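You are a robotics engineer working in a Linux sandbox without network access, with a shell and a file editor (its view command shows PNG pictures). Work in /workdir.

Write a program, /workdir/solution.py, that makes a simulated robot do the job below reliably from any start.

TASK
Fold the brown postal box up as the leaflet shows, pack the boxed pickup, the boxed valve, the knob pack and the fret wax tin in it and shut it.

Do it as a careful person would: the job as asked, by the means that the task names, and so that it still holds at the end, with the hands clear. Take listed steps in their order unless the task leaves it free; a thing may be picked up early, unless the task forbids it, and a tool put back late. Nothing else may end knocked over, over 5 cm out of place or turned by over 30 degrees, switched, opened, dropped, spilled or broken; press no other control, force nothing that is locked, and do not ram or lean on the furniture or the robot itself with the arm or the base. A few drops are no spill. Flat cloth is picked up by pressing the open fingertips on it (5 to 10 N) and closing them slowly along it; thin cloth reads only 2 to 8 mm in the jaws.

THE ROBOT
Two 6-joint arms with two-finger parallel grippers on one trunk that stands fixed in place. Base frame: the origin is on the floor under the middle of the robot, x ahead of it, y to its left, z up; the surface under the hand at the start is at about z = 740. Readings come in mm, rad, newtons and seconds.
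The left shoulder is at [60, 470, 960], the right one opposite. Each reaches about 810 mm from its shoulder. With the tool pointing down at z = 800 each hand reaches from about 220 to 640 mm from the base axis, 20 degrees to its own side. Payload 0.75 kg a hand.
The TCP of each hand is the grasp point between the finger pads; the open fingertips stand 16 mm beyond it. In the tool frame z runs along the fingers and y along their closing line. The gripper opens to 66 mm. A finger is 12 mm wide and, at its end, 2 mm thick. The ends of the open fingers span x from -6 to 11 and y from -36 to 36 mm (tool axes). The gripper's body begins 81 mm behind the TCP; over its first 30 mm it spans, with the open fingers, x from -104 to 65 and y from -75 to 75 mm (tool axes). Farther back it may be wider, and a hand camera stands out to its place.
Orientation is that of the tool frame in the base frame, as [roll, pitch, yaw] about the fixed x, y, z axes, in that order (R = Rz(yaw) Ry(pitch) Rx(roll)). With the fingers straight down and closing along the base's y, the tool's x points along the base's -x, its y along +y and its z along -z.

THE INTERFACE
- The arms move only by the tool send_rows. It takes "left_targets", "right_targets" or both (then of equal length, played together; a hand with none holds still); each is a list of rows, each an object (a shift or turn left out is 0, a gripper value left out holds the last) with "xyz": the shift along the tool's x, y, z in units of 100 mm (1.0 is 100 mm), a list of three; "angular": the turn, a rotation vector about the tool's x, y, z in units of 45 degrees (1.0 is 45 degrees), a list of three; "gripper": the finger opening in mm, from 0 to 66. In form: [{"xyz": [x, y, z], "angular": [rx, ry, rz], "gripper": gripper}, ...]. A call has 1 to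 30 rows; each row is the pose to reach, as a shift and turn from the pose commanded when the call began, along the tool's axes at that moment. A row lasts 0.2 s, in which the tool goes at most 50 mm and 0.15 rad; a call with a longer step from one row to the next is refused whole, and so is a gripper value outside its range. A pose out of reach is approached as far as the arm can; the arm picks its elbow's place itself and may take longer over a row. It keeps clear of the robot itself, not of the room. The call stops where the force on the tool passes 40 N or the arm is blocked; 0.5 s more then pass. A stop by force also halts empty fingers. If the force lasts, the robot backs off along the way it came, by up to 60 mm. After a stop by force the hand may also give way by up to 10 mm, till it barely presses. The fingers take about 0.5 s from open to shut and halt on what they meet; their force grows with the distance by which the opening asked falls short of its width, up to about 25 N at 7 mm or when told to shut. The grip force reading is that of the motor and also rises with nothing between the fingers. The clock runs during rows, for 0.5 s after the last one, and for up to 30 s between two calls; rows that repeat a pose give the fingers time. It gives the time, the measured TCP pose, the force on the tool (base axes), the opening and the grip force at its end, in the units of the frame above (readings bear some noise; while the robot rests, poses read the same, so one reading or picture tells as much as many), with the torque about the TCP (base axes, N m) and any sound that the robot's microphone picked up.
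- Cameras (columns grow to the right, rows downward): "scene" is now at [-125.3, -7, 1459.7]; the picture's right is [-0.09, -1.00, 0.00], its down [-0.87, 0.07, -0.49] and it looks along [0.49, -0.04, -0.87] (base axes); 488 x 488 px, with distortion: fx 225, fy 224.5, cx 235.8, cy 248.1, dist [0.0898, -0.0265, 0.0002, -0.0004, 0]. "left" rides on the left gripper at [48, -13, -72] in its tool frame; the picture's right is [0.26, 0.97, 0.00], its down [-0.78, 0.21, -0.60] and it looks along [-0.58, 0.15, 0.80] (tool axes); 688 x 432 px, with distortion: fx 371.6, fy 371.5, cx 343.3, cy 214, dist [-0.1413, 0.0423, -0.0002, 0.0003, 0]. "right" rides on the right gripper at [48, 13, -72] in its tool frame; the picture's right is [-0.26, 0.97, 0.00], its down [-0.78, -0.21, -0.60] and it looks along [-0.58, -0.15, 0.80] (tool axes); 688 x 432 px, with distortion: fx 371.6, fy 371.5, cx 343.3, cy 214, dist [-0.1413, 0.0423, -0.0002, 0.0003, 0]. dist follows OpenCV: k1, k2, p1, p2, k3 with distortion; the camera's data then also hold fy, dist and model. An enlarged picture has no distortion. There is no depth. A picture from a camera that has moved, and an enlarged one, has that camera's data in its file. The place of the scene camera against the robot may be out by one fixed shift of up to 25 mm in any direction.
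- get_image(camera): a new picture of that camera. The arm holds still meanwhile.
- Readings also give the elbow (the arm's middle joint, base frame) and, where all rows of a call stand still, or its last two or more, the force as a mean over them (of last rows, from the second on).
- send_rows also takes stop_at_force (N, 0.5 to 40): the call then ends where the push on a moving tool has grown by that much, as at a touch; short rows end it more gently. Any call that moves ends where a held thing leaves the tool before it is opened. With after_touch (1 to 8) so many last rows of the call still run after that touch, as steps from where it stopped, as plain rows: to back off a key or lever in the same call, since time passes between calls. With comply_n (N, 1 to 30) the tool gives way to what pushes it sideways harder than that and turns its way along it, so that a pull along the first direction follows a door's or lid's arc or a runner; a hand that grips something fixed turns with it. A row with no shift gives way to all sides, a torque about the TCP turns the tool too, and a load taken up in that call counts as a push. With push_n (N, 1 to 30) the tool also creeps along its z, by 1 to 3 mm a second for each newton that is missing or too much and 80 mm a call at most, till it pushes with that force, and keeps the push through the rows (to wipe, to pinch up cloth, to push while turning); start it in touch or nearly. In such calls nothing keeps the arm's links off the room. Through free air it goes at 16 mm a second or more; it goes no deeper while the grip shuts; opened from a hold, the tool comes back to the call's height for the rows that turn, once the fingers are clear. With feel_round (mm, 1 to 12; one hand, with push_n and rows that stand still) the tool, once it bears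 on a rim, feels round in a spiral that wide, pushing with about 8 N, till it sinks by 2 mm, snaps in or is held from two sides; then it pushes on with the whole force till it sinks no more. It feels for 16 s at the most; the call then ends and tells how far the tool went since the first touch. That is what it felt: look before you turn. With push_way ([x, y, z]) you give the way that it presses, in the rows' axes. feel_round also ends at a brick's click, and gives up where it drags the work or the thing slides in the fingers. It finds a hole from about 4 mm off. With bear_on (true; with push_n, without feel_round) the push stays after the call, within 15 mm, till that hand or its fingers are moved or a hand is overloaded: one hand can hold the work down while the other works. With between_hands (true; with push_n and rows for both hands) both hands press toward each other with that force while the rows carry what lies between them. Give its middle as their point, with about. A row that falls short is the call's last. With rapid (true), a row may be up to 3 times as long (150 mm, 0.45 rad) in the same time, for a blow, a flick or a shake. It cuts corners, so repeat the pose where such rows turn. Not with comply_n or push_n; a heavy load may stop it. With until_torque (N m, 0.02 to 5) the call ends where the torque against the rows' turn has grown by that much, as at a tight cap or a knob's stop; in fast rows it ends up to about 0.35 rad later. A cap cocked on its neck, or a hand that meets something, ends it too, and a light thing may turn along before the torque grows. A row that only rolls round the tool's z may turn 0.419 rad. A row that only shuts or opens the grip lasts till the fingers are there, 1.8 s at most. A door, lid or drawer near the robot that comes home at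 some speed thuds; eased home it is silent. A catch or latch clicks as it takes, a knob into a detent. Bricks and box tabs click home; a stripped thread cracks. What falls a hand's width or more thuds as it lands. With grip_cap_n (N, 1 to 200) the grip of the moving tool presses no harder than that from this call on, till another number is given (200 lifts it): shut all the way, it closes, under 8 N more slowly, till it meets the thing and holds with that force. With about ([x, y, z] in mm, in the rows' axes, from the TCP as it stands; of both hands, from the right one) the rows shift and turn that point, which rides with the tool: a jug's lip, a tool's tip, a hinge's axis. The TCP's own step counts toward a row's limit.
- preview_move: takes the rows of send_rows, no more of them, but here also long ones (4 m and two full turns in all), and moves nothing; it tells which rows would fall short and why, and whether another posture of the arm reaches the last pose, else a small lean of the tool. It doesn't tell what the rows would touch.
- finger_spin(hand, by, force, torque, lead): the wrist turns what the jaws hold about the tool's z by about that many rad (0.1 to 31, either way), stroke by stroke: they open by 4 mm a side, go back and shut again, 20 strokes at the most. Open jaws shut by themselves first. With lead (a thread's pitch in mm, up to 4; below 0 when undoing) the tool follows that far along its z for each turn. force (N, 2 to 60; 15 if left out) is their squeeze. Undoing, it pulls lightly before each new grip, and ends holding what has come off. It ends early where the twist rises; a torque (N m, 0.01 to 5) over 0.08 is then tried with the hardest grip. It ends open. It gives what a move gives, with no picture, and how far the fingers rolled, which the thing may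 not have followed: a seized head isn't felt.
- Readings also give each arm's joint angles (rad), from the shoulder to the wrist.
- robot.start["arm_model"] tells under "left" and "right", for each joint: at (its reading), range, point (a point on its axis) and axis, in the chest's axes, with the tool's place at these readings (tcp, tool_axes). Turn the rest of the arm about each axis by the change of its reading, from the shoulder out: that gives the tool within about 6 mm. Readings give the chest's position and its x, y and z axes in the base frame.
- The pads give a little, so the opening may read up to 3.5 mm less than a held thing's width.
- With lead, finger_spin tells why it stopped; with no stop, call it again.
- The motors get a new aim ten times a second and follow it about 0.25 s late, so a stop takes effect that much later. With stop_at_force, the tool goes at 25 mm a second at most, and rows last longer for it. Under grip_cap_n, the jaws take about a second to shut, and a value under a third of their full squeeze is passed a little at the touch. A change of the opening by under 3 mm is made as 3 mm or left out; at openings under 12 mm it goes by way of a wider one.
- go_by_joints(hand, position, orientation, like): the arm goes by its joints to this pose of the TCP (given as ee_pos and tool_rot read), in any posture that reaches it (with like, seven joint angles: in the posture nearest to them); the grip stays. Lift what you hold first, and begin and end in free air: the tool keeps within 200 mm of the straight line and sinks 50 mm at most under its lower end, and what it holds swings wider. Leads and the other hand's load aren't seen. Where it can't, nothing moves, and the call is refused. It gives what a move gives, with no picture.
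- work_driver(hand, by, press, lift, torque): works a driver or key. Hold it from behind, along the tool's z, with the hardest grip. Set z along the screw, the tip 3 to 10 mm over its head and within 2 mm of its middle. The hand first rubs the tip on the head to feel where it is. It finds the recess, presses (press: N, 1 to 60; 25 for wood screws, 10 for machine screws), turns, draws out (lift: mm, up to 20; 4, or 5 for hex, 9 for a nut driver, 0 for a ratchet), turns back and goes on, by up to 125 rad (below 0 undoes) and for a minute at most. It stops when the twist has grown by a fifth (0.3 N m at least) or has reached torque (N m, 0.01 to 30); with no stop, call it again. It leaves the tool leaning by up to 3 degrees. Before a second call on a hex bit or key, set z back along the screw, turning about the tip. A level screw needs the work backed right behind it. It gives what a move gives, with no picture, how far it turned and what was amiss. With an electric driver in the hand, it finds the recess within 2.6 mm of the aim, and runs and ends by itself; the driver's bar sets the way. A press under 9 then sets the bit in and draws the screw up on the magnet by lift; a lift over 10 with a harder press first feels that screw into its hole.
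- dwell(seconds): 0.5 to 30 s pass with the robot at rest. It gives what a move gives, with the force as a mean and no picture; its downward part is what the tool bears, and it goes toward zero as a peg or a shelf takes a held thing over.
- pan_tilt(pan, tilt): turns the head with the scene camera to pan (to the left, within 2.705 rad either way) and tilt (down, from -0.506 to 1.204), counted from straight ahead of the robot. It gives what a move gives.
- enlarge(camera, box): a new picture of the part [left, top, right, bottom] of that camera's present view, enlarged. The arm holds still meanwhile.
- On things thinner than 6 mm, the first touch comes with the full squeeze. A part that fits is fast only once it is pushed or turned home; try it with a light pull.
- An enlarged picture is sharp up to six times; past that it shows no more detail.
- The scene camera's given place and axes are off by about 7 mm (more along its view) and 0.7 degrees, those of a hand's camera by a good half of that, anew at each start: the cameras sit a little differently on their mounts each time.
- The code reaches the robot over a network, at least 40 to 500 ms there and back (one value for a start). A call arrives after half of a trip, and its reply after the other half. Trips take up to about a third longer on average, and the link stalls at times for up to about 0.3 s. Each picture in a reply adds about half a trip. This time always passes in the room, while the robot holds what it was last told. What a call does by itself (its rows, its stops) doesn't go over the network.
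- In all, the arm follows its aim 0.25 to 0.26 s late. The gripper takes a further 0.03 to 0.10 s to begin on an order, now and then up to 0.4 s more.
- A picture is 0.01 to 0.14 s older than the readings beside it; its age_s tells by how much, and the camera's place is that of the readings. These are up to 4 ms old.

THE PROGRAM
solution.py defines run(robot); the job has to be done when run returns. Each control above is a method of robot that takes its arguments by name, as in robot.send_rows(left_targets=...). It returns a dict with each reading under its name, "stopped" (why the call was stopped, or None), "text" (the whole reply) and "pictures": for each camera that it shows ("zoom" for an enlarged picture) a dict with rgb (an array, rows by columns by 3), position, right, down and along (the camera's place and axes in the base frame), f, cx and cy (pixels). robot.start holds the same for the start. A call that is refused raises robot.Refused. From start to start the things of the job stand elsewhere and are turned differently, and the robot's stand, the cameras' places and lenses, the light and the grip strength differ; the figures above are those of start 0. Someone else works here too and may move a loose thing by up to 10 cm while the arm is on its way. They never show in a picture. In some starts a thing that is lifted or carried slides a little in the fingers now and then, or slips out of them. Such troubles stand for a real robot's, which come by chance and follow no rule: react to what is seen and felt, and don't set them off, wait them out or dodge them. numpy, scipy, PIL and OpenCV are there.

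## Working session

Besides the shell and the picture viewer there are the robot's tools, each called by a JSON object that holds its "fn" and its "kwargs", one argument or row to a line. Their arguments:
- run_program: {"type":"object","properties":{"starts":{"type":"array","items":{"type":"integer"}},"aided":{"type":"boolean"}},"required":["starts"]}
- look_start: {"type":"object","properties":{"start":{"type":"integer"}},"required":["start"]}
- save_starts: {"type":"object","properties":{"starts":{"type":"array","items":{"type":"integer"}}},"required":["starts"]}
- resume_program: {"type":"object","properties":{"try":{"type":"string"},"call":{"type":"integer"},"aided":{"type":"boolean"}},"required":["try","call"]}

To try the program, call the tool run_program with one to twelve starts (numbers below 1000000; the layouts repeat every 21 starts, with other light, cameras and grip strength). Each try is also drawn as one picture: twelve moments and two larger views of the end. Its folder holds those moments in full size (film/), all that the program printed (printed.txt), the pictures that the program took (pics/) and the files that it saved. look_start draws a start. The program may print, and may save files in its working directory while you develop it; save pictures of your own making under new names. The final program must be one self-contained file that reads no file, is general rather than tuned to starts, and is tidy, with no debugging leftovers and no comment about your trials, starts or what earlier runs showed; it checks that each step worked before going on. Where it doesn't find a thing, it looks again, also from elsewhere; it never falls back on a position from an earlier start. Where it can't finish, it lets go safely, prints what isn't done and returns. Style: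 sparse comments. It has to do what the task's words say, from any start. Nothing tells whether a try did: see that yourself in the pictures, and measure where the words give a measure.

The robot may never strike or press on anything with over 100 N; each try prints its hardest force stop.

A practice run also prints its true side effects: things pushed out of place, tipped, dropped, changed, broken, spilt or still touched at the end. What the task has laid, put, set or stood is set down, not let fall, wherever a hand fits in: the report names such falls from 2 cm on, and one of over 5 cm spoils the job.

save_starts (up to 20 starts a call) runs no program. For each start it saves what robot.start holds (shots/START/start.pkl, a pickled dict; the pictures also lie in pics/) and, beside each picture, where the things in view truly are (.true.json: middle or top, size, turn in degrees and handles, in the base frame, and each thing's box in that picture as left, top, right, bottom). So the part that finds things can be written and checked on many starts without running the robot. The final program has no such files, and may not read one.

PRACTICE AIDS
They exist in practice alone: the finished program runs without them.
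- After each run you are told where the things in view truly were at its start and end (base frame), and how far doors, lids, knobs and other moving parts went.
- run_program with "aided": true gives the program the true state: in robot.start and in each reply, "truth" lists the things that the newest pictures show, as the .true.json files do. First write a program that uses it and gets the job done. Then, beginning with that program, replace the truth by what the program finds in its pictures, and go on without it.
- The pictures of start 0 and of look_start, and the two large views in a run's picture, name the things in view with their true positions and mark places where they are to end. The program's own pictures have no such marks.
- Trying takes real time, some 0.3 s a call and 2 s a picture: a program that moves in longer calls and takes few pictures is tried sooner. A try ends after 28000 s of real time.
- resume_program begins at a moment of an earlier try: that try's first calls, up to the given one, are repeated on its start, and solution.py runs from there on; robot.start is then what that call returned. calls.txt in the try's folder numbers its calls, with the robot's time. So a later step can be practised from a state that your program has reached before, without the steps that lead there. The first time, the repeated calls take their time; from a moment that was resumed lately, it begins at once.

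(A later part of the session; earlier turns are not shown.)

```bash
cd /workdir/dev; cat core.py geo.py aid.py
```

```text
import numpy as np, cv2, pickle, re
from scipy.spatial.transform import Rotation as Rot
np.set_printoptions(precision=1, suppress=True, linewidth=170)
HANDS=('left','right')
def rpy(v): return Rot.from_euler('xyz', v).as_matrix()
def to_rpy(R): return Rot.from_matrix(R).as_euler('xyz')
def rv(R): return Rot.from_matrix(R).as_rotvec()
def rot(v): return cv2.Rodrigues(np.array(v,float))[0]
def unit(v): v=np.asarray(v,float); return v/np.linalg.norm(v)
def frame(z,y):
    z=unit(z); y=np.asarray(y,float); y=unit(y-z*(y@z)); return np.column_stack([np.cross(y,z),y,z])
def sind(a): return np.sin(np.radians(a))
def cosd(a): return np.cos(np.radians(a))
DOWN=frame([0,0,-1],[0,1,0])
USED=[0,1,3,4,5,6]
KP=np.array([135,300,250,60,60,14.])
class Chain:
    def __init__(s,model,err=np.zeros(12)):
        chest=np.array([0,0,960.]); pt=np.array(model['point'])[USED]+chest; Q=rot(err[9:12])
        place=lambda p:(p-pt[1])@Q.T+pt[1]+err[6:9]
        s.at=np.array(model['at'])[USED]-err[:6]; s.lim=np.array(model['range'])[USED]
        s.pt=place(pt); s.ax=np.array([Q@unit(model['axis'][i]) for i in USED])
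        s.p0=place(np.array(model['tcp'])+chest)
        U,_,V=np.linalg.svd(np.array(model['tool_axes']).T); s.R0=Q@U@V
    def fk(s,q,full=False):
        R=np.eye(3); t=np.zeros(3); pts=[]; axs=[]
        for a,o,d in zip(s.ax,s.pt,q-s.at):
            pts.append(R@o+t); axs.append(R@a)
            Q=rot(a*d); t=t+R@(o-Q@o); R=R@Q
        p=R@s.p0+t
        if not full: return p,R@s.R0
        pts=np.array(pts); axs=np.array(axs)
        return p,R@s.R0,np.vstack([np.cross(axs,p-pts).T,axs.T]),pts
    def ik(s,p,R,q,n=40):
        q=np.array(q,float); W=np.array([1,1,1,200,200,200.])
        for _ in range(n):
            a,A,J,_=s.fk(q,True); e=np.r_[p-a,rv(R@A.T)]*W
            if e@e<1e-4: break
            J=J*W[:,None]; d=np.linalg.solve(J.T@J+np.eye(6)*(1+0.02*min(e@e,1e4)),J.T@e)
            q=np.clip(q+d*min(1,0.5/np.abs(d).max()),s.lim[:,0],s.lim[:,1])
        return q,np.sqrt(e@e)
def qof(r,h): return np.array(r[h+'_joint angles'])[USED]
class Pose:
    """tool point `at` (tool axes) lies at p; F: force that it is to exert"""
    def __init__(s,p,R,grip=None,at=(0,0,0),F=(0,0,0)):
        s.p=np.array(p,float); s.R=R; s.grip=grip; s.at=np.array(at,float); s.F=np.array(F,float)
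    @property
    def tcp(s): return s.p-s.R@s.at
    def but(s,d=0,**kw):
        x=Pose(**{**vars(s),**kw}); x.p=x.p+d; return x
class Arm:
    def __init__(s,name,start):
        s.name=name; s.model=start['arm_model'][name]; s.nom=Chain(s.model); s.set(np.zeros(18))
        s.qd=qof(start,name); s.cmd=s.nom.fk(s.qd); s.off=np.zeros(6); s.des=Pose(*s.ch.fk(s.qd),66.)
    def set(s,err): s.err=np.array(err,float); s.ch=Chain(s.model,s.err)
    def band(s,q):
        p,R,J,pts=s.nom.fk(q,True); ax=J[3:].T
        lev=lambda j,c: np.cross(c-pts[j],[0,0,-1])@ax[j]/1000
        hand=(pts[4]+p)/2
        g3,g4=-0.06*lev(3,hand),-0.045*lev(4,hand)
        up=np.array([0.0027,-0.0012,0.001,0.005+g3,0.0043+g4,0.003])
        dn=np.array([-0.0037,-0.0205-0.07*lev(1,pts[2])-0.013*lev(1,pts[4]),-0.0137,-0.002+g3,-0.0036+g4,-0.006])
        return dn,up
    def aim(s,w):
        q,e=s.ch.ik(w.tcp,w.R,s.qd)
        if e>3: raise RuntimeError(f'IK MISS {s.name} {w.p} {e:.1f} {np.round(q,2).tolist()}')
        s.off=np.clip(s.off+8*(q-s.qd),*s.band(q)); s.qd=q; s.des=w
        J=s.ch.fk(q,True)[2]; tau=J.T@np.r_[w.F,np.cross(w.R@w.at,w.F)]/1000
        return s.nom.fk(q+s.off+tau/KP)
    def posture(s,p,R):
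        w=np.asarray(p)-200*R[:,2]; sh=s.ch.pt[1]; sg=1 if s.name=='right' else -1
        q=np.array([sg*np.arctan2(w[1]-sh[1],w[0]-sh[0]),0.5,1.3,0,1.2,0]); best=None
        for q6 in (0,1.6,-1.6):
            q[5]=q6; x,e=s.ch.ik(p,R,q); c=e+abs(x[3])+(5 if x[4]<0 else 0)
            if best is None or c<best[0]: best=(c,x,e)
        return best[1:]
    def camera(s,c,q):
        p0,R0=s.nom.fk(q); p1,R1=s.ch.fk(q); T=R1@rot(s.err[15:])@R0.T
        return dict(c,position=p1+R1@(R0.T@(c['position']-p0)+s.err[12:15]),**{k:T@c[k] for k in('right','down','along')})
class Rig:
    def __init__(s,robot):
        s.r=robot; s.last=robot.start; s.n=0; s.log=[]; s.arm={h:Arm(h,robot.start) for h in HANDS}
    def call(s,name,**kw):
        r=getattr(s.r,name)(**kw); s.n+=1
        if 'left_ee_pos' in r: s.last=r
        s.log.append((s.n,name,kw,r,{h:vars(s.arm[h].des) for h in HANDS}))
        return r
    def meas(s,h,at=(0,0,0)):
        p,R=s.arm[h].ch.fk(qof(s.last,h)); return p+R@np.array(at,float),R
    def force(s,h): return np.array(s.last[h+'_ft_force'])
    def sync(s,h):
        a=s.arm[h]; a.qd=qof(s.last,h); p,R=s.meas(h,a.des.at); a.des=a.des.but(p=p,R=R,F=(0,0,0))
        qc,_=a.nom.ik(*a.cmd,a.qd); a.off=np.clip(qc-a.qd,*a.band(a.qd))
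    def joints(s,h,p,R,**kw):
        r=s.call('go_by_joints',hand=h,position=[float(x) for x in p],orientation=[float(x) for x in to_rpy(R)],**kw)
        s.arm[h].cmd=(np.array(p,float),R); s.sync(h); return r
    def move(s,step=25.,turn=0.1,hold=0,**kw):
        ways={h:kw.pop(h) for h in HANDS if h in kw}
        ways={h:(w if isinstance(w,list) else [w]) for h,w in ways.items()}; rows={h:[] for h in ways}
        for i in range(max(len(w) for w in ways.values())):
            legs={}
            for h,w in ways.items():
                a,b=s.arm[h].des,w[min(i,len(w)-1)]
                legs[h]=(a.but(p=a.tcp+a.R@b.at,at=b.at),b if b.grip is not None else b.but(grip=a.grip))
            k=int(np.ceil(max(max(1,np.linalg.norm(b.p-a.p)/step,np.linalg.norm(rv(a.R.T@b.R))/turn,np.linalg.norm(b.F-a.F)/6) for a,b in legs.values())-1e-6))
            for h,(a,b) in legs.items():
                w=rv(a.R.T@b.R)
                for t in np.arange(1,k+1)/k:
                    x=Pose(a.p+(b.p-a.p)*t,a.R@rot(w*t),a.grip+(b.grip-a.grip)*t,b.at,a.F+(b.F-a.F)*t)
                    rows[h].append((*s.arm[h].aim(x),x.grip))
        fine={h:[] for h in rows}
        for i in range(len(next(iter(rows.values())))):
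            legs={h:(fine[h][-1] if i else s.arm[h].cmd,rows[h][i]) for h in rows}
            k=int(max(max(np.linalg.norm(b[0]-a[0])/48,np.linalg.norm(rv(a[1].T@b[1]))/.145) for a,b in legs.values()))+1
            for h,(a,b) in legs.items(): fine[h]+=[(a[0]+(b[0]-a[0])*t,a[1]@rot(rv(a[1].T@b[1])*t),b[2]) for t in np.arange(1,k+1)/k]
        rows=fine
        for h in rows: rows[h]+=[rows[h][-1]]*hold
        a=0; total=len(next(iter(rows.values())))
        while a<total:
            args={}
            for h in rows:
                p0,R0=s.arm[h].cmd
                args[h+'_targets']=[{'xyz':(R0.T@(p-p0)/100).tolist(),'angular':(rv(R0.T@R)/(np.pi/4)).tolist(),'gripper':float(np.clip(g,0,66))} for p,R,g in rows[h][a:a+30]]
            r=s.call('send_rows',**args,**kw); n=min(30,total-a)
            x=[t for t in r['text'].split('\n') if not t.startswith(('stops so','left_','right_','t:','chest','head','left joints','right joints'))]
            if x: print('NOTE',s.n,x)
            if r['stopped']:
                if 'held thing' not in r['stopped']: raise RuntimeError('STOP '+r['stopped'])
                n=int(re.search(r'row (\d+)',r['stopped'])[1])
            a+=n
            for h in rows: s.arm[h].cmd=rows[h][a-1][:2]
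            if r['stopped']:
                for h in HANDS: s.anchor(h)
        return r
    def anchor(s,h):
        p,R=s.arm[h].cmd; a=s.arm[h]
        print('PV',h,p,s.last[h+'_ee_pos'],s.r.preview_move(**{h+'_targets':[{'xyz':[0,0,0]}]})['text'][:400])
        try:
            r=s.call('go_by_joints',hand=h,position=p.tolist(),orientation=to_rpy(R).tolist(),like=list(map(float,s.last[h+'_joint angles'])))
            print('GJ',r['text'][:200].split('\n')[:2],r[h+'_ee_pos'],r['t'])
        except s.r.Refused as e:
            print('REF',e); p,R=a.nom.fk(qof(s.last,h)); a.cmd=(p+[0,0,5],R)
    def transit(s,**kw):
        ways={}
        for h in HANDS:
            if h in kw:
                t=kw.pop(h); a=s.arm[h]; q,e=a.posture(t.tcp,t.R)
                if e>2: raise RuntimeError(f'unreachable {h} {t.p} {e}')
                ways[h]=(a,q,t)
        n=max(int(np.abs(q-a.qd).max()/0.07)+1 for a,q,t in ways.values())
        return s.move(**{h:[Pose(*a.ch.fk(a.qd+(q-a.qd)*k/n),t.grip) for k in range(1,n)]+[t] for h,(a,q,t) in ways.items()},step=36,turn=0.125,**kw)
    def zoom(s,p,half):
        c=s.scene; u=project(c,np.array([p],float))[0]; w=half*c['f']/np.linalg.norm(np.array(p)-c['position'])
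        return s.call('enlarge',camera='scene',box=[int(round(x)) for x in (u[0]-w,u[1]-w,u[0]+w,u[1]+w)])['pictures']['zoom']
    def look(s,cam='scene'):
        c=s.call('get_image',camera=cam)['pictures'][cam]
        if cam=='scene': s.scene=c
        return c
def project(c,P):
    Rc=np.array([c['right'],c['down'],c['along']]); q=(np.asarray(P,float)-c['position'])@Rc.T
    x=q[...,0]/q[...,2]; y=q[...,1]/q[...,2]
    if 'dist' in c:
        k1,k2,p1,p2,k3=c['dist']; r2=x*x+y*y; k=1+r2*(k1+r2*(k2+r2*k3))
        x,y=x*k+2*p1*x*y+p2*(r2+2*x*x),y*k+p1*(r2+2*y*y)+2*p2*x*y
    return np.stack([c['f']*x+c['cx'],c.get('fy',c['f'])*y+c['cy']],-1)
class Box:
    """X: away from the robot, Y: toward the lid, Z: up"""
    def __init__(s,c,yaw):
        s.c=np.array([c[0],c[1],740.]); s.yaw=yaw; s.R=rot([0,0,yaw]); s.sg=1 if np.cos(yaw)>0 else -1; s.R[:,0]*=s.sg
        s.front,s.back=('right','left')[::s.sg]
    def p(s,x,y,z): return s.c+s.R@np.array([x,y,z],float)
    def d(s,x,y,z): return s.R@np.array([x,y,z],float)
    def local(s,p): return (np.asarray(p)-s.c)@s.R
    def tool(s,spin=0,lean=0,tilt=0):
        """spin: bearing of the camera side from +Y toward +X; lean: wrist toward the camera side; tilt: wrist toward 90 degrees further on"""
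        M=rot([0,0,-np.radians(spin)])@rot([0,np.radians(tilt),0])@rot([-np.radians(lean),0,0])
        z,x=s.R@M@[0,0,-1],s.R@M@[0,1,0]
        return np.column_stack([x,np.cross(z,x),z])
    def axes(s,z,x):
        z,x=s.R@z,s.R@x
        return np.column_stack([x,np.cross(z,x),z])
def finger(R,way,gap=66,x=None,back=0):
    return np.array([np.clip(2-30*R[2,0],-4,8) if x is None else x,np.sign(R[:,1]@way)*gap/2,16-back])
CARD=2.9
def both(half): return half+[(-x,y) for x,y in half[::-1]]
def panels():
    """name: parent, a point of its crease, the way it lies from there, outline"""
    P={'base':(None,(0,0),(0,1),both([(96.6,-81.6),(96.6,81.7)])),
       'front':('base',(0,-81.6),(0,-1),both([(98,-81.6),(98,-134.4)])),
       'top':('front',(0,-134.4),(0,-1),both([(94.5,-134.4),(94.2,-141.4)])),
       'inner':('top',(0,-141.4),(0,-1),both([(94.2,-141.4),(91.7,-193.4),(72,-193.4),(70,-196.3),(38,-196.3),(36,-193.4)])),
       'back':('base',(0,81.7),(0,1),both([(99.3,81.7),(99.3,134.7)])),
       'lid':('back',(0,134.7),(0,1),both([(92.4,134.7),(92.4,287.5)])),
       'flap':('lid',(0,287.5),(0,1),both([(87,287.5),(75,332.1)]))}
    for s in (-1,1):
        m=lambda pts,t=1:[(s*x,t*y) for x,y in pts]
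        P['side',s]=('base',(s*96.6,0),(s,0),m([(96.6,-78.2),(149.7,-78.2),(149.7,78.2),(96.6,78.2)]))
        P['wing',s]=('lid',(s*91.8,0),(s,0),m([(92.4,140.6),(100.3,141.9),(109.6,148.2),(118.9,158.3),(127.9,172.5),(136.6,189.7),(136.6,263.2),(92.4,280.4)]))
        for t in (-1,1): P['ear',s,t]=(('side',s),(0,t*78.2),(0,t),m([(99.3,78.2),(148,78.2),(148,118),(137,138.3),(99.3,138.3)],t))
    return P
PANELS=panels()
def placed(name,angles):
    """turn and shift that take a panel from the flat blank to its folded place, in box axes"""
    parent,(x,y),(u,v),_=PANELS[name]
    if parent is None: return np.eye(3),np.zeros(3)
    R,t=placed(parent,angles); Q=rot(np.radians(angles.get(name,0))*np.array([v,-u,0.])); o=np.array([x,y,CARD/2])
    return R@Q,t+R@(o-Q@o)
def spot(name,angles,x,y,z=CARD/2):
    R,t=placed(name,angles); return R@np.array([x,y,z],float)+t
SHORT={'left side':'Ls','right side':'Rs','left front ear':'Lfe','right front ear':'Rfe','left back ear':'Lbe','right back ear':'Rbe','front wall':'fw','wall top':'wt','inner wall':'iw','back wall':'bw','lid':'lid','left lid wing':'Lw','right lid wing':'Rw','lid flap':'fl'}
HIDE=set()
def truth(r): return {t['name'].replace('brown postal box ',''):t for t in r.get('truth',[])}
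def tstr(r):
    t=truth(r); b=t.get('brown postal box')
    return ("box=%.0f,%.0f,%.0f,%.0f,%.0f "%(*b['centre'],b['yaw'],b['tilt']) if b else '')+' '.join(f"{v}={t[k]['now']:.0f}" for k,v in SHORT.items() if k in t and abs(t[k]['now'])>0.5 and v not in HIDE)
def exact_box(th):
    b=th['brown postal box']; loc={'left side':(-96.6,0),'right side':(96.6,0),'front wall':(0,-81.6),'back wall':(0,81.7)}
    if all(abs(th[k]['now'])<2 for k in('back wall','lid') if k in th): loc.update({'lid':(0,134.7),'lid flap':(0,287.5),'left lid wing':(-91.8,211.4),'right lid wing':(91.8,211.4)})
    A=np.array([(0,0)]+[v for k,v in loc.items() if k in th]); Z=np.array([b['centre'][:2]]+[th[k]['pivot'][:2] for k in loc if k in th])
    a,z=(A-A.mean(0))@[1,1j],(Z-Z.mean(0))@[1,1j]; yaw=np.angle((z*a.conj()).sum())
    return Box(Z.mean(0)-rot([0,0,yaw])[:2,:2]@A.mean(0),yaw)
def show(g,h,tag='',B=None):
    w=g.arm[h].des; p,R=g.meas(h,w.at); M=np.eye(3) if B is None else B.R.T
    print(f"[{g.n}] {tag} {h[0]} p={M@(p-(0 if B is None else B.c))} d={M@(p-w.p)} F={np.round(M@g.force(h)).astype(int)} g={g.last[h+'_grip_width']} {tstr(g.last)}")
def guarded(f):
    def run(robot):
        g=Rig(robot)
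        pickle.dump({k:v for k,v in robot.start.items() if k!='pictures'},open('start.pkl','wb'))
        try: f(robot,g)
        except RuntimeError as e: print("ERR",e)
        finally: pickle.dump(g.log,open('log.pkl','wb'))
    return run
def staged(stages):
    @guarded
    def run(robot,g):
        first=0; g.ang={}
        if RES:
            first=RES['stage']; g.n=RES['n']; g.ang=RES['ang']
            for h in HANDS:
                a=g.arm[h]; d=RES[h]; a.set(d['err']); a.qd=np.array(d['qd']); a.off=np.array(d['off']); a.cmd=tuple(map(np.array,d['cmd'])); a.des=Pose(**{k:np.array(v) if k!='grip' else v for k,v in d['des'].items()})
            g.look()
        snaps={}
        for i,f in enumerate(stages):
            if i<first: continue
            L=lambda v:np.asarray(v).tolist()
            snaps[i]=dict(stage=i,n=g.n,ang=dict(g.ang),**{h:dict(err=L(a.err),qd=L(a.qd),off=L(a.off),cmd=[L(x) for x in a.cmd],des={k:L(v) for k,v in vars(a.des).items()}) for h,a in g.arm.items()})
            pickle.dump(snaps,open('snaps.pkl','wb')); print('== stage',i,f.__name__,'call',g.n)
            f(g)
    return run
def done(g): pass
def relook(g):
    g.look()
    if not getattr(g.r,'fake',False) is True or not hasattr(g,'B'): g.B=exact_box(truth(g.last))
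    return g.B
```

```bash
cd /workdir/dev; cat f0.py f1.py
```

```text
UP=np.array([0,0,1.])
def go(g,h,P,z=100):
    a=g.arm[h].des; top=lambda w:w.but([0,0,max(0,740+z-w.p[2])],F=(0,0,0))
    g.move(**{h:[top(a),top(P)]}); return g.move(**{h:P})
def shoulder_spin(g,h,p):
    d=g.B.local(g.arm[h].ch.pt[1])-g.B.local(p); return np.degrees(np.arctan2(d[0],d[1]))
def pin(g,h,x,y,f=10,tilt=None):
    B=g.B; R=B.tool(-90,0,tilt or (43 if h==B.back else -40)); P=Pose(B.p(x,y,3),R,0,[2,-2*np.sign(R[2,1]),16])
    go(g,h,P.but([0,0,8])); g.move(**{h:[P,P.but(F=[0,0,-f])]},step=3,hold=1)
def unpin(g,h,up=70):
    P=g.arm[h].des.but(F=[0,0,0]); g.move(**{h:[P,P.but([0,0,4]),P.but([0,0,up])]})
def park(g,h):
    B=g.B; t=1 if h==B.back else -1; go(g,h,Pose(B.p(0,t*210,130),B.tool(-90,0,t*15)))
def drag(g,T):
    B=g.B; W={}
    for h,y in ((B.front,-40),(B.back,210)):
        x=np.clip(T.c[0]-B.p(0,y,0)[0],-60,60); R=T.tool(-90,0,30 if h==B.back else -30)
        W[h]=(x,y,Pose(B.p(x,y,3),R,0,[2,-2*np.sign(R[2,1]),16]))
    g.transit(**{h:w[2].but([0,0,90]) for h,w in W.items()}); g.move(**{h:w[2].but([0,0,8]) for h,w in W.items()})
    g.move(**{h:[w[2],w[2].but(F=[0,0,-6])] for h,w in W.items()},step=3,hold=1)
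    turn=(T.yaw-B.yaw+np.pi)%(2*np.pi)-np.pi; m0,m1=B.p(0,70,0),T.p(0,70,0); way={h:[] for h in W}
    for t in np.linspace(0,1,6)[1:]:
        M=Box([0,0],B.yaw+turn*t); M.c=m0+(m1-m0)*t-M.d(0,70,0)
        for h,(x,y,P) in W.items(): way[h].append(P.but(p=M.p(x,y,3),F=[0,0,-6]))
    g.move(**way,step=8,hold=1)
    g.move(**{h:[w[-1].but(F=[0,0,0]),w[-1].but([0,0,5],F=[0,0,0]),w[-1].but([0,0,70],F=[0,0,0])] for h,w in way.items()})
    if g.r.fake is True if hasattr(type(g.r),'fake') else False: g.B=T
def scoop(g,h,other,hinge,out,r,tool,N=9,top=44,gap=60):
    """lift an edge that lies r from its crease by pushing on it with the inside of an open finger"""
    R=tool(0); at=finger(R,out,gap); P=g.arm[other].des; arc=lambda th,r:hinge+r*(out*cosd(th)+UP*sind(th))
    go(g,h,Pose(arc(0,r+6)+8*UP,R,gap,at))
    for attempt in range(5):
        W=Pose(arc(0,r+6),R,gap,at); E=W.but(p=arc(0,r))
        g.move(**{h:[W,W.but(F=-4*UP),E.but(F=-4*UP),E.but(F=-N*out-4*UP)],other:[P,P.but(F=-18*UP),P.but(F=-18*UP),P.but(F=-18*UP+out*N*.8)]},step=3,hold=1); show(g,h,'edge',g.B)
        hinge=hinge+out*((g.meas(h,at)[0]-hinge)@out-r)
        g.move(**{h:[W.but(p=arc(th,r),R=tool(max(0,th-7)),F=-N*(arc(th,1)-hinge)+2*(arc(th+90,1)-hinge)) for th in (3,6,10,*np.linspace(15,top,7))]},step=5,turn=.06)
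        d=g.meas(h,at)[0]-hinge; show(g,h,f'r={np.hypot(d@out,d[2]):.1f} a={np.degrees(np.arctan2(d[2],d@out)):.0f}',g.B)
        held=g.last[h+'_grip_width']>gap+.6 or hasattr(type(g.r),'fake'); T=g.arm[h].des.but(F=[0,0,0])
        g.move(**{h:[T.but(p=arc(top,r+3)),T.but(p=arc(top-5,r+9)),W.but(p=arc(top-18,r+12)),W.but(p=arc(8,r+9))],other:P},step=8,turn=.06)
        if held: return W
    raise RuntimeError('scoop')
def side(g,s):
    B=relook(g); F,L=B.front,B.back; y=-45
    R=lambda a:B.tool(180,24+a/5,6-a*.7) if s<0 else B.tool(180,44-a*.3,a*.7-3)
    pin(g,L,-72 if s>0 else 58,50); W=scoop(g,F,L,B.p(s*96.6,15,0),B.d(s,0,0),53,R)
    W=W.but(R=B.tool(180,18,8) if s<0 else B.tool(180,40,-5)); W.at=finger(W.R,B.d(s,0,0),60)
    B=relook(g); arc=lambda th,r,e=0,dz=0:W.but(p=B.p(s*(96.6+r*cosd(th)+e*sind(th)),y,1.5+r*sind(th)-e*cosd(th)+dz))
    g.move(**{F:[arc(8,62)]+[arc(th,53,0,-11) for th in (15,25,35,45,55,65)]+[arc(th,42,1.5) for th in (80,95,110,125,137)]},step=7,hold=1); show(g,F,'over',B)
    th=137
    for i in range(6):
        th+=np.clip(2*(B.local(g.meas(F,W.at)[0])[2]-22.3),-8,10); g.move(**{F:arc(th,42,1.5)},step=4,hold=12); show(g,F,int(th),B)
    g.ang['side',s]=85
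    g.move(**{F:[arc(th,42,1.5) for th in (145,125,105,85)]+[W.but(p=B.p(s*(100+60),y,42))]},step=12,hold=1); g.move(**{F:W.but(p=B.p(s*140,y,44))}); show(g,F,'rest',B); park(g,F); unpin(g,L)
def nudge(g,h,s):
    B=g.B; R=B.tool(180 if h==B.front else 0,25 if s<0 else 38); y=-30 if h==B.front else 30
    at=lambda x:Pose(B.p(s*x,y,42),R,60,finger(R,B.d(s,0,0),60))
    go(g,h,at(125),75); g.move(**{h:[at(106),at(98)]},step=4,hold=1); show(g,h,'nudge',B); g.move(**{h:[at(112),at(112).but([0,0,35])]}); show(g,h,'nudged',B)
def ear(g,sx,sy,over=148):
    B=relook(g); h=B.front if sy<0 else B.back; ang=dict(g.ang); ang['side',sx]=85; name=('ear',sx,sy); out=B.d(sx,0,0)
    R=B.tool(180 if sy<0 else 0,(25 if sx<0 else 38))
    def touch(a,r,z,gap,way,off=0):
        ang[name]=a; p=B.p(*spot(name,ang,sx*(96.6+z),sy*(78.2+r),-off))
        return Pose(p,R,gap,finger(R,way*out,gap))
    first=[touch(-25,42,16,52,1,6)]+[touch(a,42,16,48,1) for a in (-10,5,20,40,60,80,100)]
    go(g,h,first[0],70); g.move(**{h:first},step=7,hold=1); show(g,h,'first',B)
    g.move(**{h:[touch(a,42,16,48,1) for a in (80,60,40)]+[touch(22,46,16,56,1)]},step=12); show(g,h,'back',B); g.ang[name]=48
    second=[touch(12,46,18,60,-1)]+[touch(a,42,18,66,-1) for a in (40,60,80,100,120,135,over)]
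    ang[name]=0; wall=B.p(*spot(('side',sx),ang,sx*(96.6+40),0,0)); gap=(wall-second[-1].p)@out
    second.append(touch(over,42,18,gap,-1))
    go(g,h,second[0],62); g.move(**{h:second},step=7,hold=1); show(g,h,'pinch',B)
    g.call('dwell',seconds=15); g.ang[name]=88
    g.move(**{h:second[-2:2:-1]+[touch(70,44,20,66,-1)]},step=10); show(g,h,'rest',B); g.move(**{h:g.arm[h].des.but([0,0,50])})
def s_begin(g):
    for h in HANDS: g.arm[h].set(CALS[0][h])
    g.call('pan_tilt',pan=0,tilt=0.9)
    g.joints('left',[330,200,980],DOWN); g.joints('right',[330,-250,980],DOWN); B=relook(g)
    drag(g,Box([414,-28],0)); park(g,B.front); relook(g); print(tstr(g.last))
def s_sides(g):
    side(g,1); side(g,-1)
def s_front_ears(g):
    pin(g,relook(g).back,0,58); ear(g,1,-1,152); ear(g,-1,-1,152); g.zoom(g.B.p(0,0,0),180)
def s_back_ears(g):
    B=relook(g); park(g,B.front); unpin(g,B.back); park(g,B.back); pin(g,B.front,0,-50); ear(g,-1,1); ear(g,1,1)
    nudge(g,B.back,1); nudge(g,B.back,-1); park(g,B.back); unpin(g,B.front); park(g,B.front); relook(g); print(tstr(g.last)); g.zoom(g.B.p(0,0,0),180)
def roll(B,phi,beta,r,x=0,off=0):
    return B.p(*spot('inner',{'front':phi,'top':beta/2,'inner':beta/2},x,-134.4-r,-off))
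def s_front_lift(g):
    HIDE.update(('Lbe','Rbe'))
    B=relook(g); F,L=B.front,B.back; pin(g,L,0,60); out=B.d(0,-1,0)
    scoop(g,F,L,B.p(0,-138,0),out,55.4,lambda a:B.tool(-90,5,min(a,25)-8),N=8,top=52); B=relook(g); show(g,F,'scooped',B)
    R=B.tool(-90,0,-42); W=Pose(B.p(0,-200,2),R,60,finger(R,out,60))
    g.move(**{F:[g.arm[F].des.but(p=B.p(0,-204,14)),W.but(p=B.p(0,-204,14))]}); g.move(**{F:[W,W.but(p=B.p(0,-186,2))]},step=5); show(g,F,'under',B)
    for path in (((3,14,47),(12,18,43),(25,22,42),(40,28,42),(55,33,42),(70,36,42),(82,38,42)),):
        g.move(**{F:[W.but(p=roll(B,*x)) for x in path]},step=8); show(g,F,path[-1],B)
    def held(phi,beta,gap=0,r=36):
        R=B.tool(-90,8,phi+beta-90)
        return Pose(roll(B,phi,beta,r,off=0 if gap else -1.45),R,gap,[2,np.sign(R[:,1]@out)*gap/2,16])
    g.move(**{F:[held(84,31,50,42),held(84,31,14)]},step=8); g.move(**{F:held(84,31)},hold=4); show(g,F,'held',B)
    for path in (((60,60),(35,95)),((8,127),)):
        g.move(**{F:[held(*x) for x in path]},step=6,hold=1); show(g,F,path[-1],B)
    g.call('dwell',seconds=12); g.zoom(B.p(0,-60,30),150)
    g.move(**{F:[held(18,100),held(28,76)]},step=8); show(g,F,'back',B); P=g.arm[F].des.but(grip=30)
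    g.move(**{F:P},hold=2); show(g,F,'rest',B); g.ang.update(front=32,top=8,inner=62)
def s_front_roll(g):
    HIDE.update(('Lbe','Rbe'))
    B=relook(g); F,L=B.front,B.back; inward=B.d(0,1,0); R=B.tool(-90,0,-40)
    under=lambda phi,r=50,off=0:Pose(B.p(*spot('front',{'front':phi},0,-81.6-r,-off)),R,66,finger(R,-inward,66))
    def two(phi,wt,iw,tilt,r=36,slack=0):
        R=B.tool(-90,-9,-tilt); p=spot('inner',{'front':phi,'top':wt,'inner':iw},60,-141.4-r,0)
        gap=((p[1]+81.6)*sind(phi)+p[2]*cosd(phi)+1.45)/sind(phi+tilt)+slack
        return Pose(B.p(*p),R,gap,finger(R,inward,gap))
    M=B.tool(-90,0,-12); g.move(**{F:[g.arm[F].des.but(grip=50),Pose(B.p(0,-148,26),M,66,finger(M,-inward,66)),under(18)]})
    g.move(**{F:[under(x).but(B.d(x*55/87,0,0)) for x in (35,50,62,74,82,87)]},step=7,hold=1); show(g,F,'up',B); g.ang.update(front=87)
    for path in (((87,8,62,40),(87,10,82,28)),((87,15,105,16),),((87,22,122,8),),((88,36,126,6),),((89,55,118,6),)):
        g.move(**{F:[two(*x) for x in path]},step=6,hold=1); show(g,F,path[-1],B)
        if np.linalg.norm(g.meas(F,g.arm[F].des.at)[0]-g.arm[F].des.p)>20: g.zoom(B.p(0,-60,30),150); raise RuntimeError('jam')
    g.ang.update({'front':90,'top':90,'inner':90,('side',-1):90,('side',1):90})
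def s_front_seat(g):
    B=relook(g); F,L=B.front,B.back
    C=Pose(B.p(60,-78,24),B.tool(-90,-9,-6),6,[2,0,16]); g.move(**{F:C},hold=4); show(g,F,'pinch',B)
    unpin(g,L,70); R=B.tool(-90,0,68); P=Pose(B.p(-47,-75,58),R,0,[2,-6.6*np.sign(R[2,1]),6])
    g.move(**{L:[P.but(B.d(0,55,50)),P.but([0,0,20])]}); g.move(**{L:P.but([0,0,5])},step=5,hold=1); show(g,L,'over',B)
    for f in (5,12,18,25): g.move(**{L:P.but([0,0,-2],F=[0,0,-f])},step=3,hold=2); show(g,L,f,B)
    g.zoom(B.p(0,-60,30),150); g.move(**{L:[P,P.but([0,0,30])]}); show(g,L,'off',B)
    g.move(**{F:C.but(grip=40)},hold=3); show(g,F,'open',B); g.move(**{L:P.but(B.d(0,80,60))}); park(g,L); g.move(**{F:C.but([0,0,70],grip=40)}); park(g,F); g.look(); show(g,F,'done',B); g.zoom(B.p(0,-30,30),150)
```

```bash
cd /workdir/dev; cat f2.py f3.py f4.py
```

```text
def isfake(g): return hasattr(type(g.r),'fake')
def sense(g,**guess):
    g.look(); t=truth(g.last)
    for k,n in (('back','back wall'),('lid','lid'),('flap','lid flap')):
        g.ang[k]=guess.get(k,0) if isfake(g) or n not in t else t[n]['now']
    print('sense',tstr(g.last))
def s_back_up(g):
    HIDE.update(('Lfe','Rfe','fw','wt','iw'))
    B=relook(g); F,L=B.front,B.back; pin(g,F,0,-10,tilt=-20); out=B.d(0,1,0)
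    scoop(g,L,F,B.p(0,287.5,0),out,44.6,lambda a:B.tool(-90,5,8-min(a,25)),N=7,top=52); B=relook(g); show(g,L,'scooped',B)
    R=B.tool(-90,0,42); W=Pose(B.p(0,338,2),R,60,finger(R,out,60))
    g.move(**{L:[g.arm[L].des.but(p=B.p(0,342,14)),W.but(p=B.p(0,342,14))]}); g.move(**{L:[W,W.but(p=B.p(0,320,2))]},step=5); show(g,L,'under',B)
    def lift(back,lid,r,tilt):
        R=B.tool(-90,0,tilt); return Pose(B.p(*spot('flap',{'back':back,'lid':lid,'flap':15},0,287.5+r,0)),R,60,finger(R,out,60))
    for path in (((2,2,27,42),(8,6,20,42),(20,10,12,42)),((35,12,5,40),(50,13,0,36)),((65,14,0,30),(80,15,0,24),(90,17,0,20))):
        g.move(**{L:[lift(*x) for x in path]},step=10); show(g,L,path[-1],B)
    g.call('dwell',seconds=8)
    g.move(**{L:[lift(*x) for x in ((75,12,0,26),(55,8,0,36),(38,4,10,42))]},step=15); show(g,L,'rest',B)
    g.move(**{L:g.arm[L].des.but(B.d(0,55,60))}); sense(g,back=45,lid=5,flap=15)
def wing(g,s,over=147,alpha=17):
    B=relook(g); L=B.back; name=('wing',s); ang=dict(g.ang)
    def held(w,gap=0,away=0,a=alpha):
        ang[name]=w; Q,_=placed(name,ang); z=Q@[-s*sind(a),-cosd(a),0]
        return Pose(B.p(*spot(name,ang,s*128,258+away)),B.axes(z,Q@[-cosd(a),s*sind(a),0]),gap,[2,0,9])
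    g.move(**{L:[held(0,56,100,0),held(0,56,40)]}); g.move(**{L:held(0,56)},step=8); g.move(**{L:held(0)},hold=4); show(g,L,'held',B)
    rest=ang['back']; ang['back']=g.ang['back']=42 if s<0 else 45; g.move(**{L:held(0)},step=10)
    for path in ((20,40,60,80,100),(115,130),(140,over)):
        g.move(**{L:[held(w) for w in path]},step=8,turn=.12,hold=1); show(g,L,path[-1],B)
    g.call('dwell',seconds=15); g.zoom(B.p(0,170,120),160)
    g.move(**{L:[held(w) for w in (130,110,92)]},step=8,turn=.12); ang['back']=g.ang['back']=rest; g.move(**{L:held(92)},step=10); show(g,L,'back',B); g.ang[name]=88
    g.move(**{L:[held(92,24),held(92,24),held(92,24,40),held(92,24,100)]},step=12); sense(g,back=45,lid=5,flap=10)
def s_wings(g):
    HIDE.update(('Lfe','Rfe','fw','wt','iw'))
    wing(g,1); wing(g,-1,alpha=11)
def s_flap(g):
    HIDE.update(('Lfe','Rfe','fw','wt','iw'))
    B=relook(g); L=B.back; out=B.d(0,1,0); b0,l0,f0=(g.ang[k] for k in('back','lid','flap'))
    def held(back,lid,f,gap=0,r=36):
        return Pose(B.p(*spot('flap',{'back':back,'lid':lid,'flap':f},-15,287.5+r)),B.tool(-90,0,90-back-lid-f),gap,[2,0,9])
    g.move(**{L:held(b0,l0,f0,50,75)}); g.move(**{L:held(b0,l0,f0,50)},step=8); g.move(**{L:held(b0,l0,f0)},hold=4); show(g,L,'held',B)
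    g.move(**{L:[held(b0*(1-t),l0*(1-t),f0+(131-f0)*t) for t in (.25,.5,.75,1)]},step=10,hold=1); show(g,L,'over',B)
    g.call('dwell',seconds=15); g.ang.update(back=0,lid=0,flap=80)
    g.move(**{L:[held(0,0,f) for f in (115,98,82)]+[held(0,0,82,24)]*2+[held(0,0,82,24,110)]},step=10); sense(g,flap=80)
ITEMS={'boxed pickup':(90,36,24),'boxed valve':(75,28,26),'knob pack':(60,42,22),'fret wax tin':(48,48,21)}
PLACES={'boxed pickup':(-48,8),'boxed valve':(-4,33),'knob pack':(44,38),'fret wax tin':(33,-26)}
HULL=np.array([(x,y,z) for xs,ys,zs in (((-28,28),(-77,77),(-81,-125)),((-111,),(-22,22),(-94,-150)),((66,),(-24,24),(-68,-95))) for x in xs for y in ys for z in zs],float)
def grasp(p,bearing,lean,side,grip):
    u=np.array([cosd(bearing),sind(bearing),0]); z=-UP*cosd(lean)-u*sind(lean)
    return Pose([p[0],p[1],740+9],frame(z,side*np.cross(z,u)),grip,[2,0,16])
def strain(arm,P):
    q,e=arm.posture(P.tcp,P.R); H=P.tcp+HULL@P.R.T
    plate=np.maximum(H[:,0]-182,H[:,2]-833).min()
    return e*10+100*max(0,q[1]-1.05)+100*max(0,.6-q[2])+40*max(0,abs(q[5])-2.5)+40*max(0,.4-abs(q[4]))+max(0,35-plate)+.05*max(0,(H[:,0]-.55*(H[:,2]-740)).max()-590)+.5*abs(q[5])
def carry(g,name,to,bearing=None):
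    g.look(); t=truth(g.last if not isfake(g) else g.r.start)[name]; p=np.array(t['centre']); l,w,_=ITEMS[name]
    h='left' if p[1]>0 else 'right'; arm=g.arm[h]; bearing=(90 if h=='left' else -90) if bearing is None else bearing
    ways=[(strain(arm,grasp(p,b,lean,side,66))+strain(arm,grasp(to,bearing,lean,side,66))+lean/10,b,lean,side)
          for b in t['yaw']+np.arange(0,360,45 if l==w else 180) for lean in (18,28,38) for side in (1,-1)]
    cost,b,lean,side=min(ways); print('carry',name,np.round(min(ways),1))
    P,T=grasp(p,b,lean,side,66),grasp(to,bearing,lean,side,0)
    g.transit(**{h:P.but(UP*110)}); g.move(**{h:P.but(UP*30)}); g.move(**{h:P},step=10); f0=g.force(h)
    g.move(**{h:P.but(grip=0)},hold=4); show(g,h,'gripped')
    g.move(**{h:P.but(UP*100,grip=0)}); show(g,h,'lifted'); g.transit(**{h:T.but(UP*100)}); g.move(**{h:T.but(UP*25)}); g.move(**{h:T.but(UP*3)},step=6,hold=1); show(g,h,'down')
    T=T.but(UP*3,grip=w+6); g.move(**{h:T},hold=2); g.move(**{h:T.but(-T.R[:,2]*30)},step=10); g.move(**{h:T.but(-T.R[:,2]*30+UP*75)})
def s_clear(g):
    B=relook(g); carry(g,'fret wax tin',(570,380),150); park(g,'left')
def s_pack(g):
    B=relook(g); unpin(g,B.front); park(g,B.back)
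    for name in ITEMS:
        if name=='knob pack': park(g,'right')
        carry(g,name,B.p(*PLACES[name],0))
    park(g,'left'); g.look(); g.zoom(B.p(0,40,20),200)
def s_shut(g):
    HIDE.update(('Lfe','Rfe','fw','wt','iw'))
    B=relook(g); F,L=B.front,B.back; out=B.d(0,1,0)
    R=B.tool(-90,0,-56); P=Pose(B.p(-55,-78,56),R,0,[2,-2*np.sign(R[2,1]),16])
    go(g,F,P.but([0,0,8])); g.move(**{F:[P,P.but(F=-12*UP)]},step=3,hold=1); show(g,F,'pin',B)
    def held(back,gap=0,r=36):
        return Pose(B.p(*spot('flap',{'back':back,'flap':80},0,287.5+r)),B.tool(-90,0,10-back),gap,[2,0,9])
    go(g,L,held(0,40,70)); g.move(**{L:held(0,40)},step=8); g.move(**{L:held(0)},hold=4)
    g.move(**{L:[held(b) for b in (12,25,37,48)]},step=12,hold=6); show(g,L,'lifted',B)
    g.move(**{L:[held(34),held(18),held(18,30),held(18,30),held(18,30,80)]},step=12); sense(g,back=12,flap=80)
    def push(back,lid,r=138,tilt=45,off=0,**kw):
        R=B.tool(-90,0,tilt); return Pose(B.p(*spot('lid',{'back':back,'lid':lid},8,134.7+r,-off)),R,66,finger(R,out,66),**kw)
    W=push(0,0,195,off=-6); g.move(**{L:[W.but(UP*130),W]}); g.move(**{L:push(0,0,135,off=-6)},step=8); show(g,L,'under',B)
    for path in (((10,0,135),(25,3,135),(40,5),(55,7)),((70,10),(82,13),(90,18)),((91,28),(91,38),(91,48),(91,56))):
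        g.move(**{L:[push(*x) for x in path]},step=10,hold=1); show(g,L,path[-1],B); g.ang.update(back=path[-1][0],lid=path[-1][1])
    tuck=lambda y,z:Pose(B.p(-45,y,z),R,0,[2,2*np.sign(R[2,1]),16])
    g.move(**{F:[P,P.but(B.d(0,-3,4)),tuck(-105,78)]},step=8)
    for lid,y,z in ((66,-92,88),(67,-78,86),(68,-66,83),(73,-66,74),(78,-68,65)):
        g.move(**{F:tuck(y,z),L:push(91,lid,138,42)},step=4,hold=1); show(g,F,(lid,y,z),B)
    g.move(**{F:[tuck(-85,67),tuck(-130,80)]},step=8); g.move(**{L:push(91,85,138,39)},step=8,hold=1); show(g,L,85,B)
    for f in (4,10): g.move(**{L:push(91,90,138,39,F=-f*UP)},step=3,hold=3); show(g,L,f,B)
    g.zoom(B.p(0,0,40),170); g.call('dwell',seconds=15); show(g,L,'held',B)
    for lid in (86,78,65): g.move(**{L:push(90,lid,138,39)},step=4,hold=3); show(g,L,lid,B)
    g.move(**{L:g.arm[L].des.but(B.d(0,40,60))}); park(g,L); park(g,F); g.call('dwell',seconds=20); g.look(); show(g,L,'end',B); g.zoom(B.p(0,0,40),170)
run=staged([s_begin,s_sides,s_front_ears,s_back_ears,s_front_lift,s_front_roll,s_front_seat,s_clear,s_back_up,s_wings,s_flap,s_pack,s_shut,done])
```

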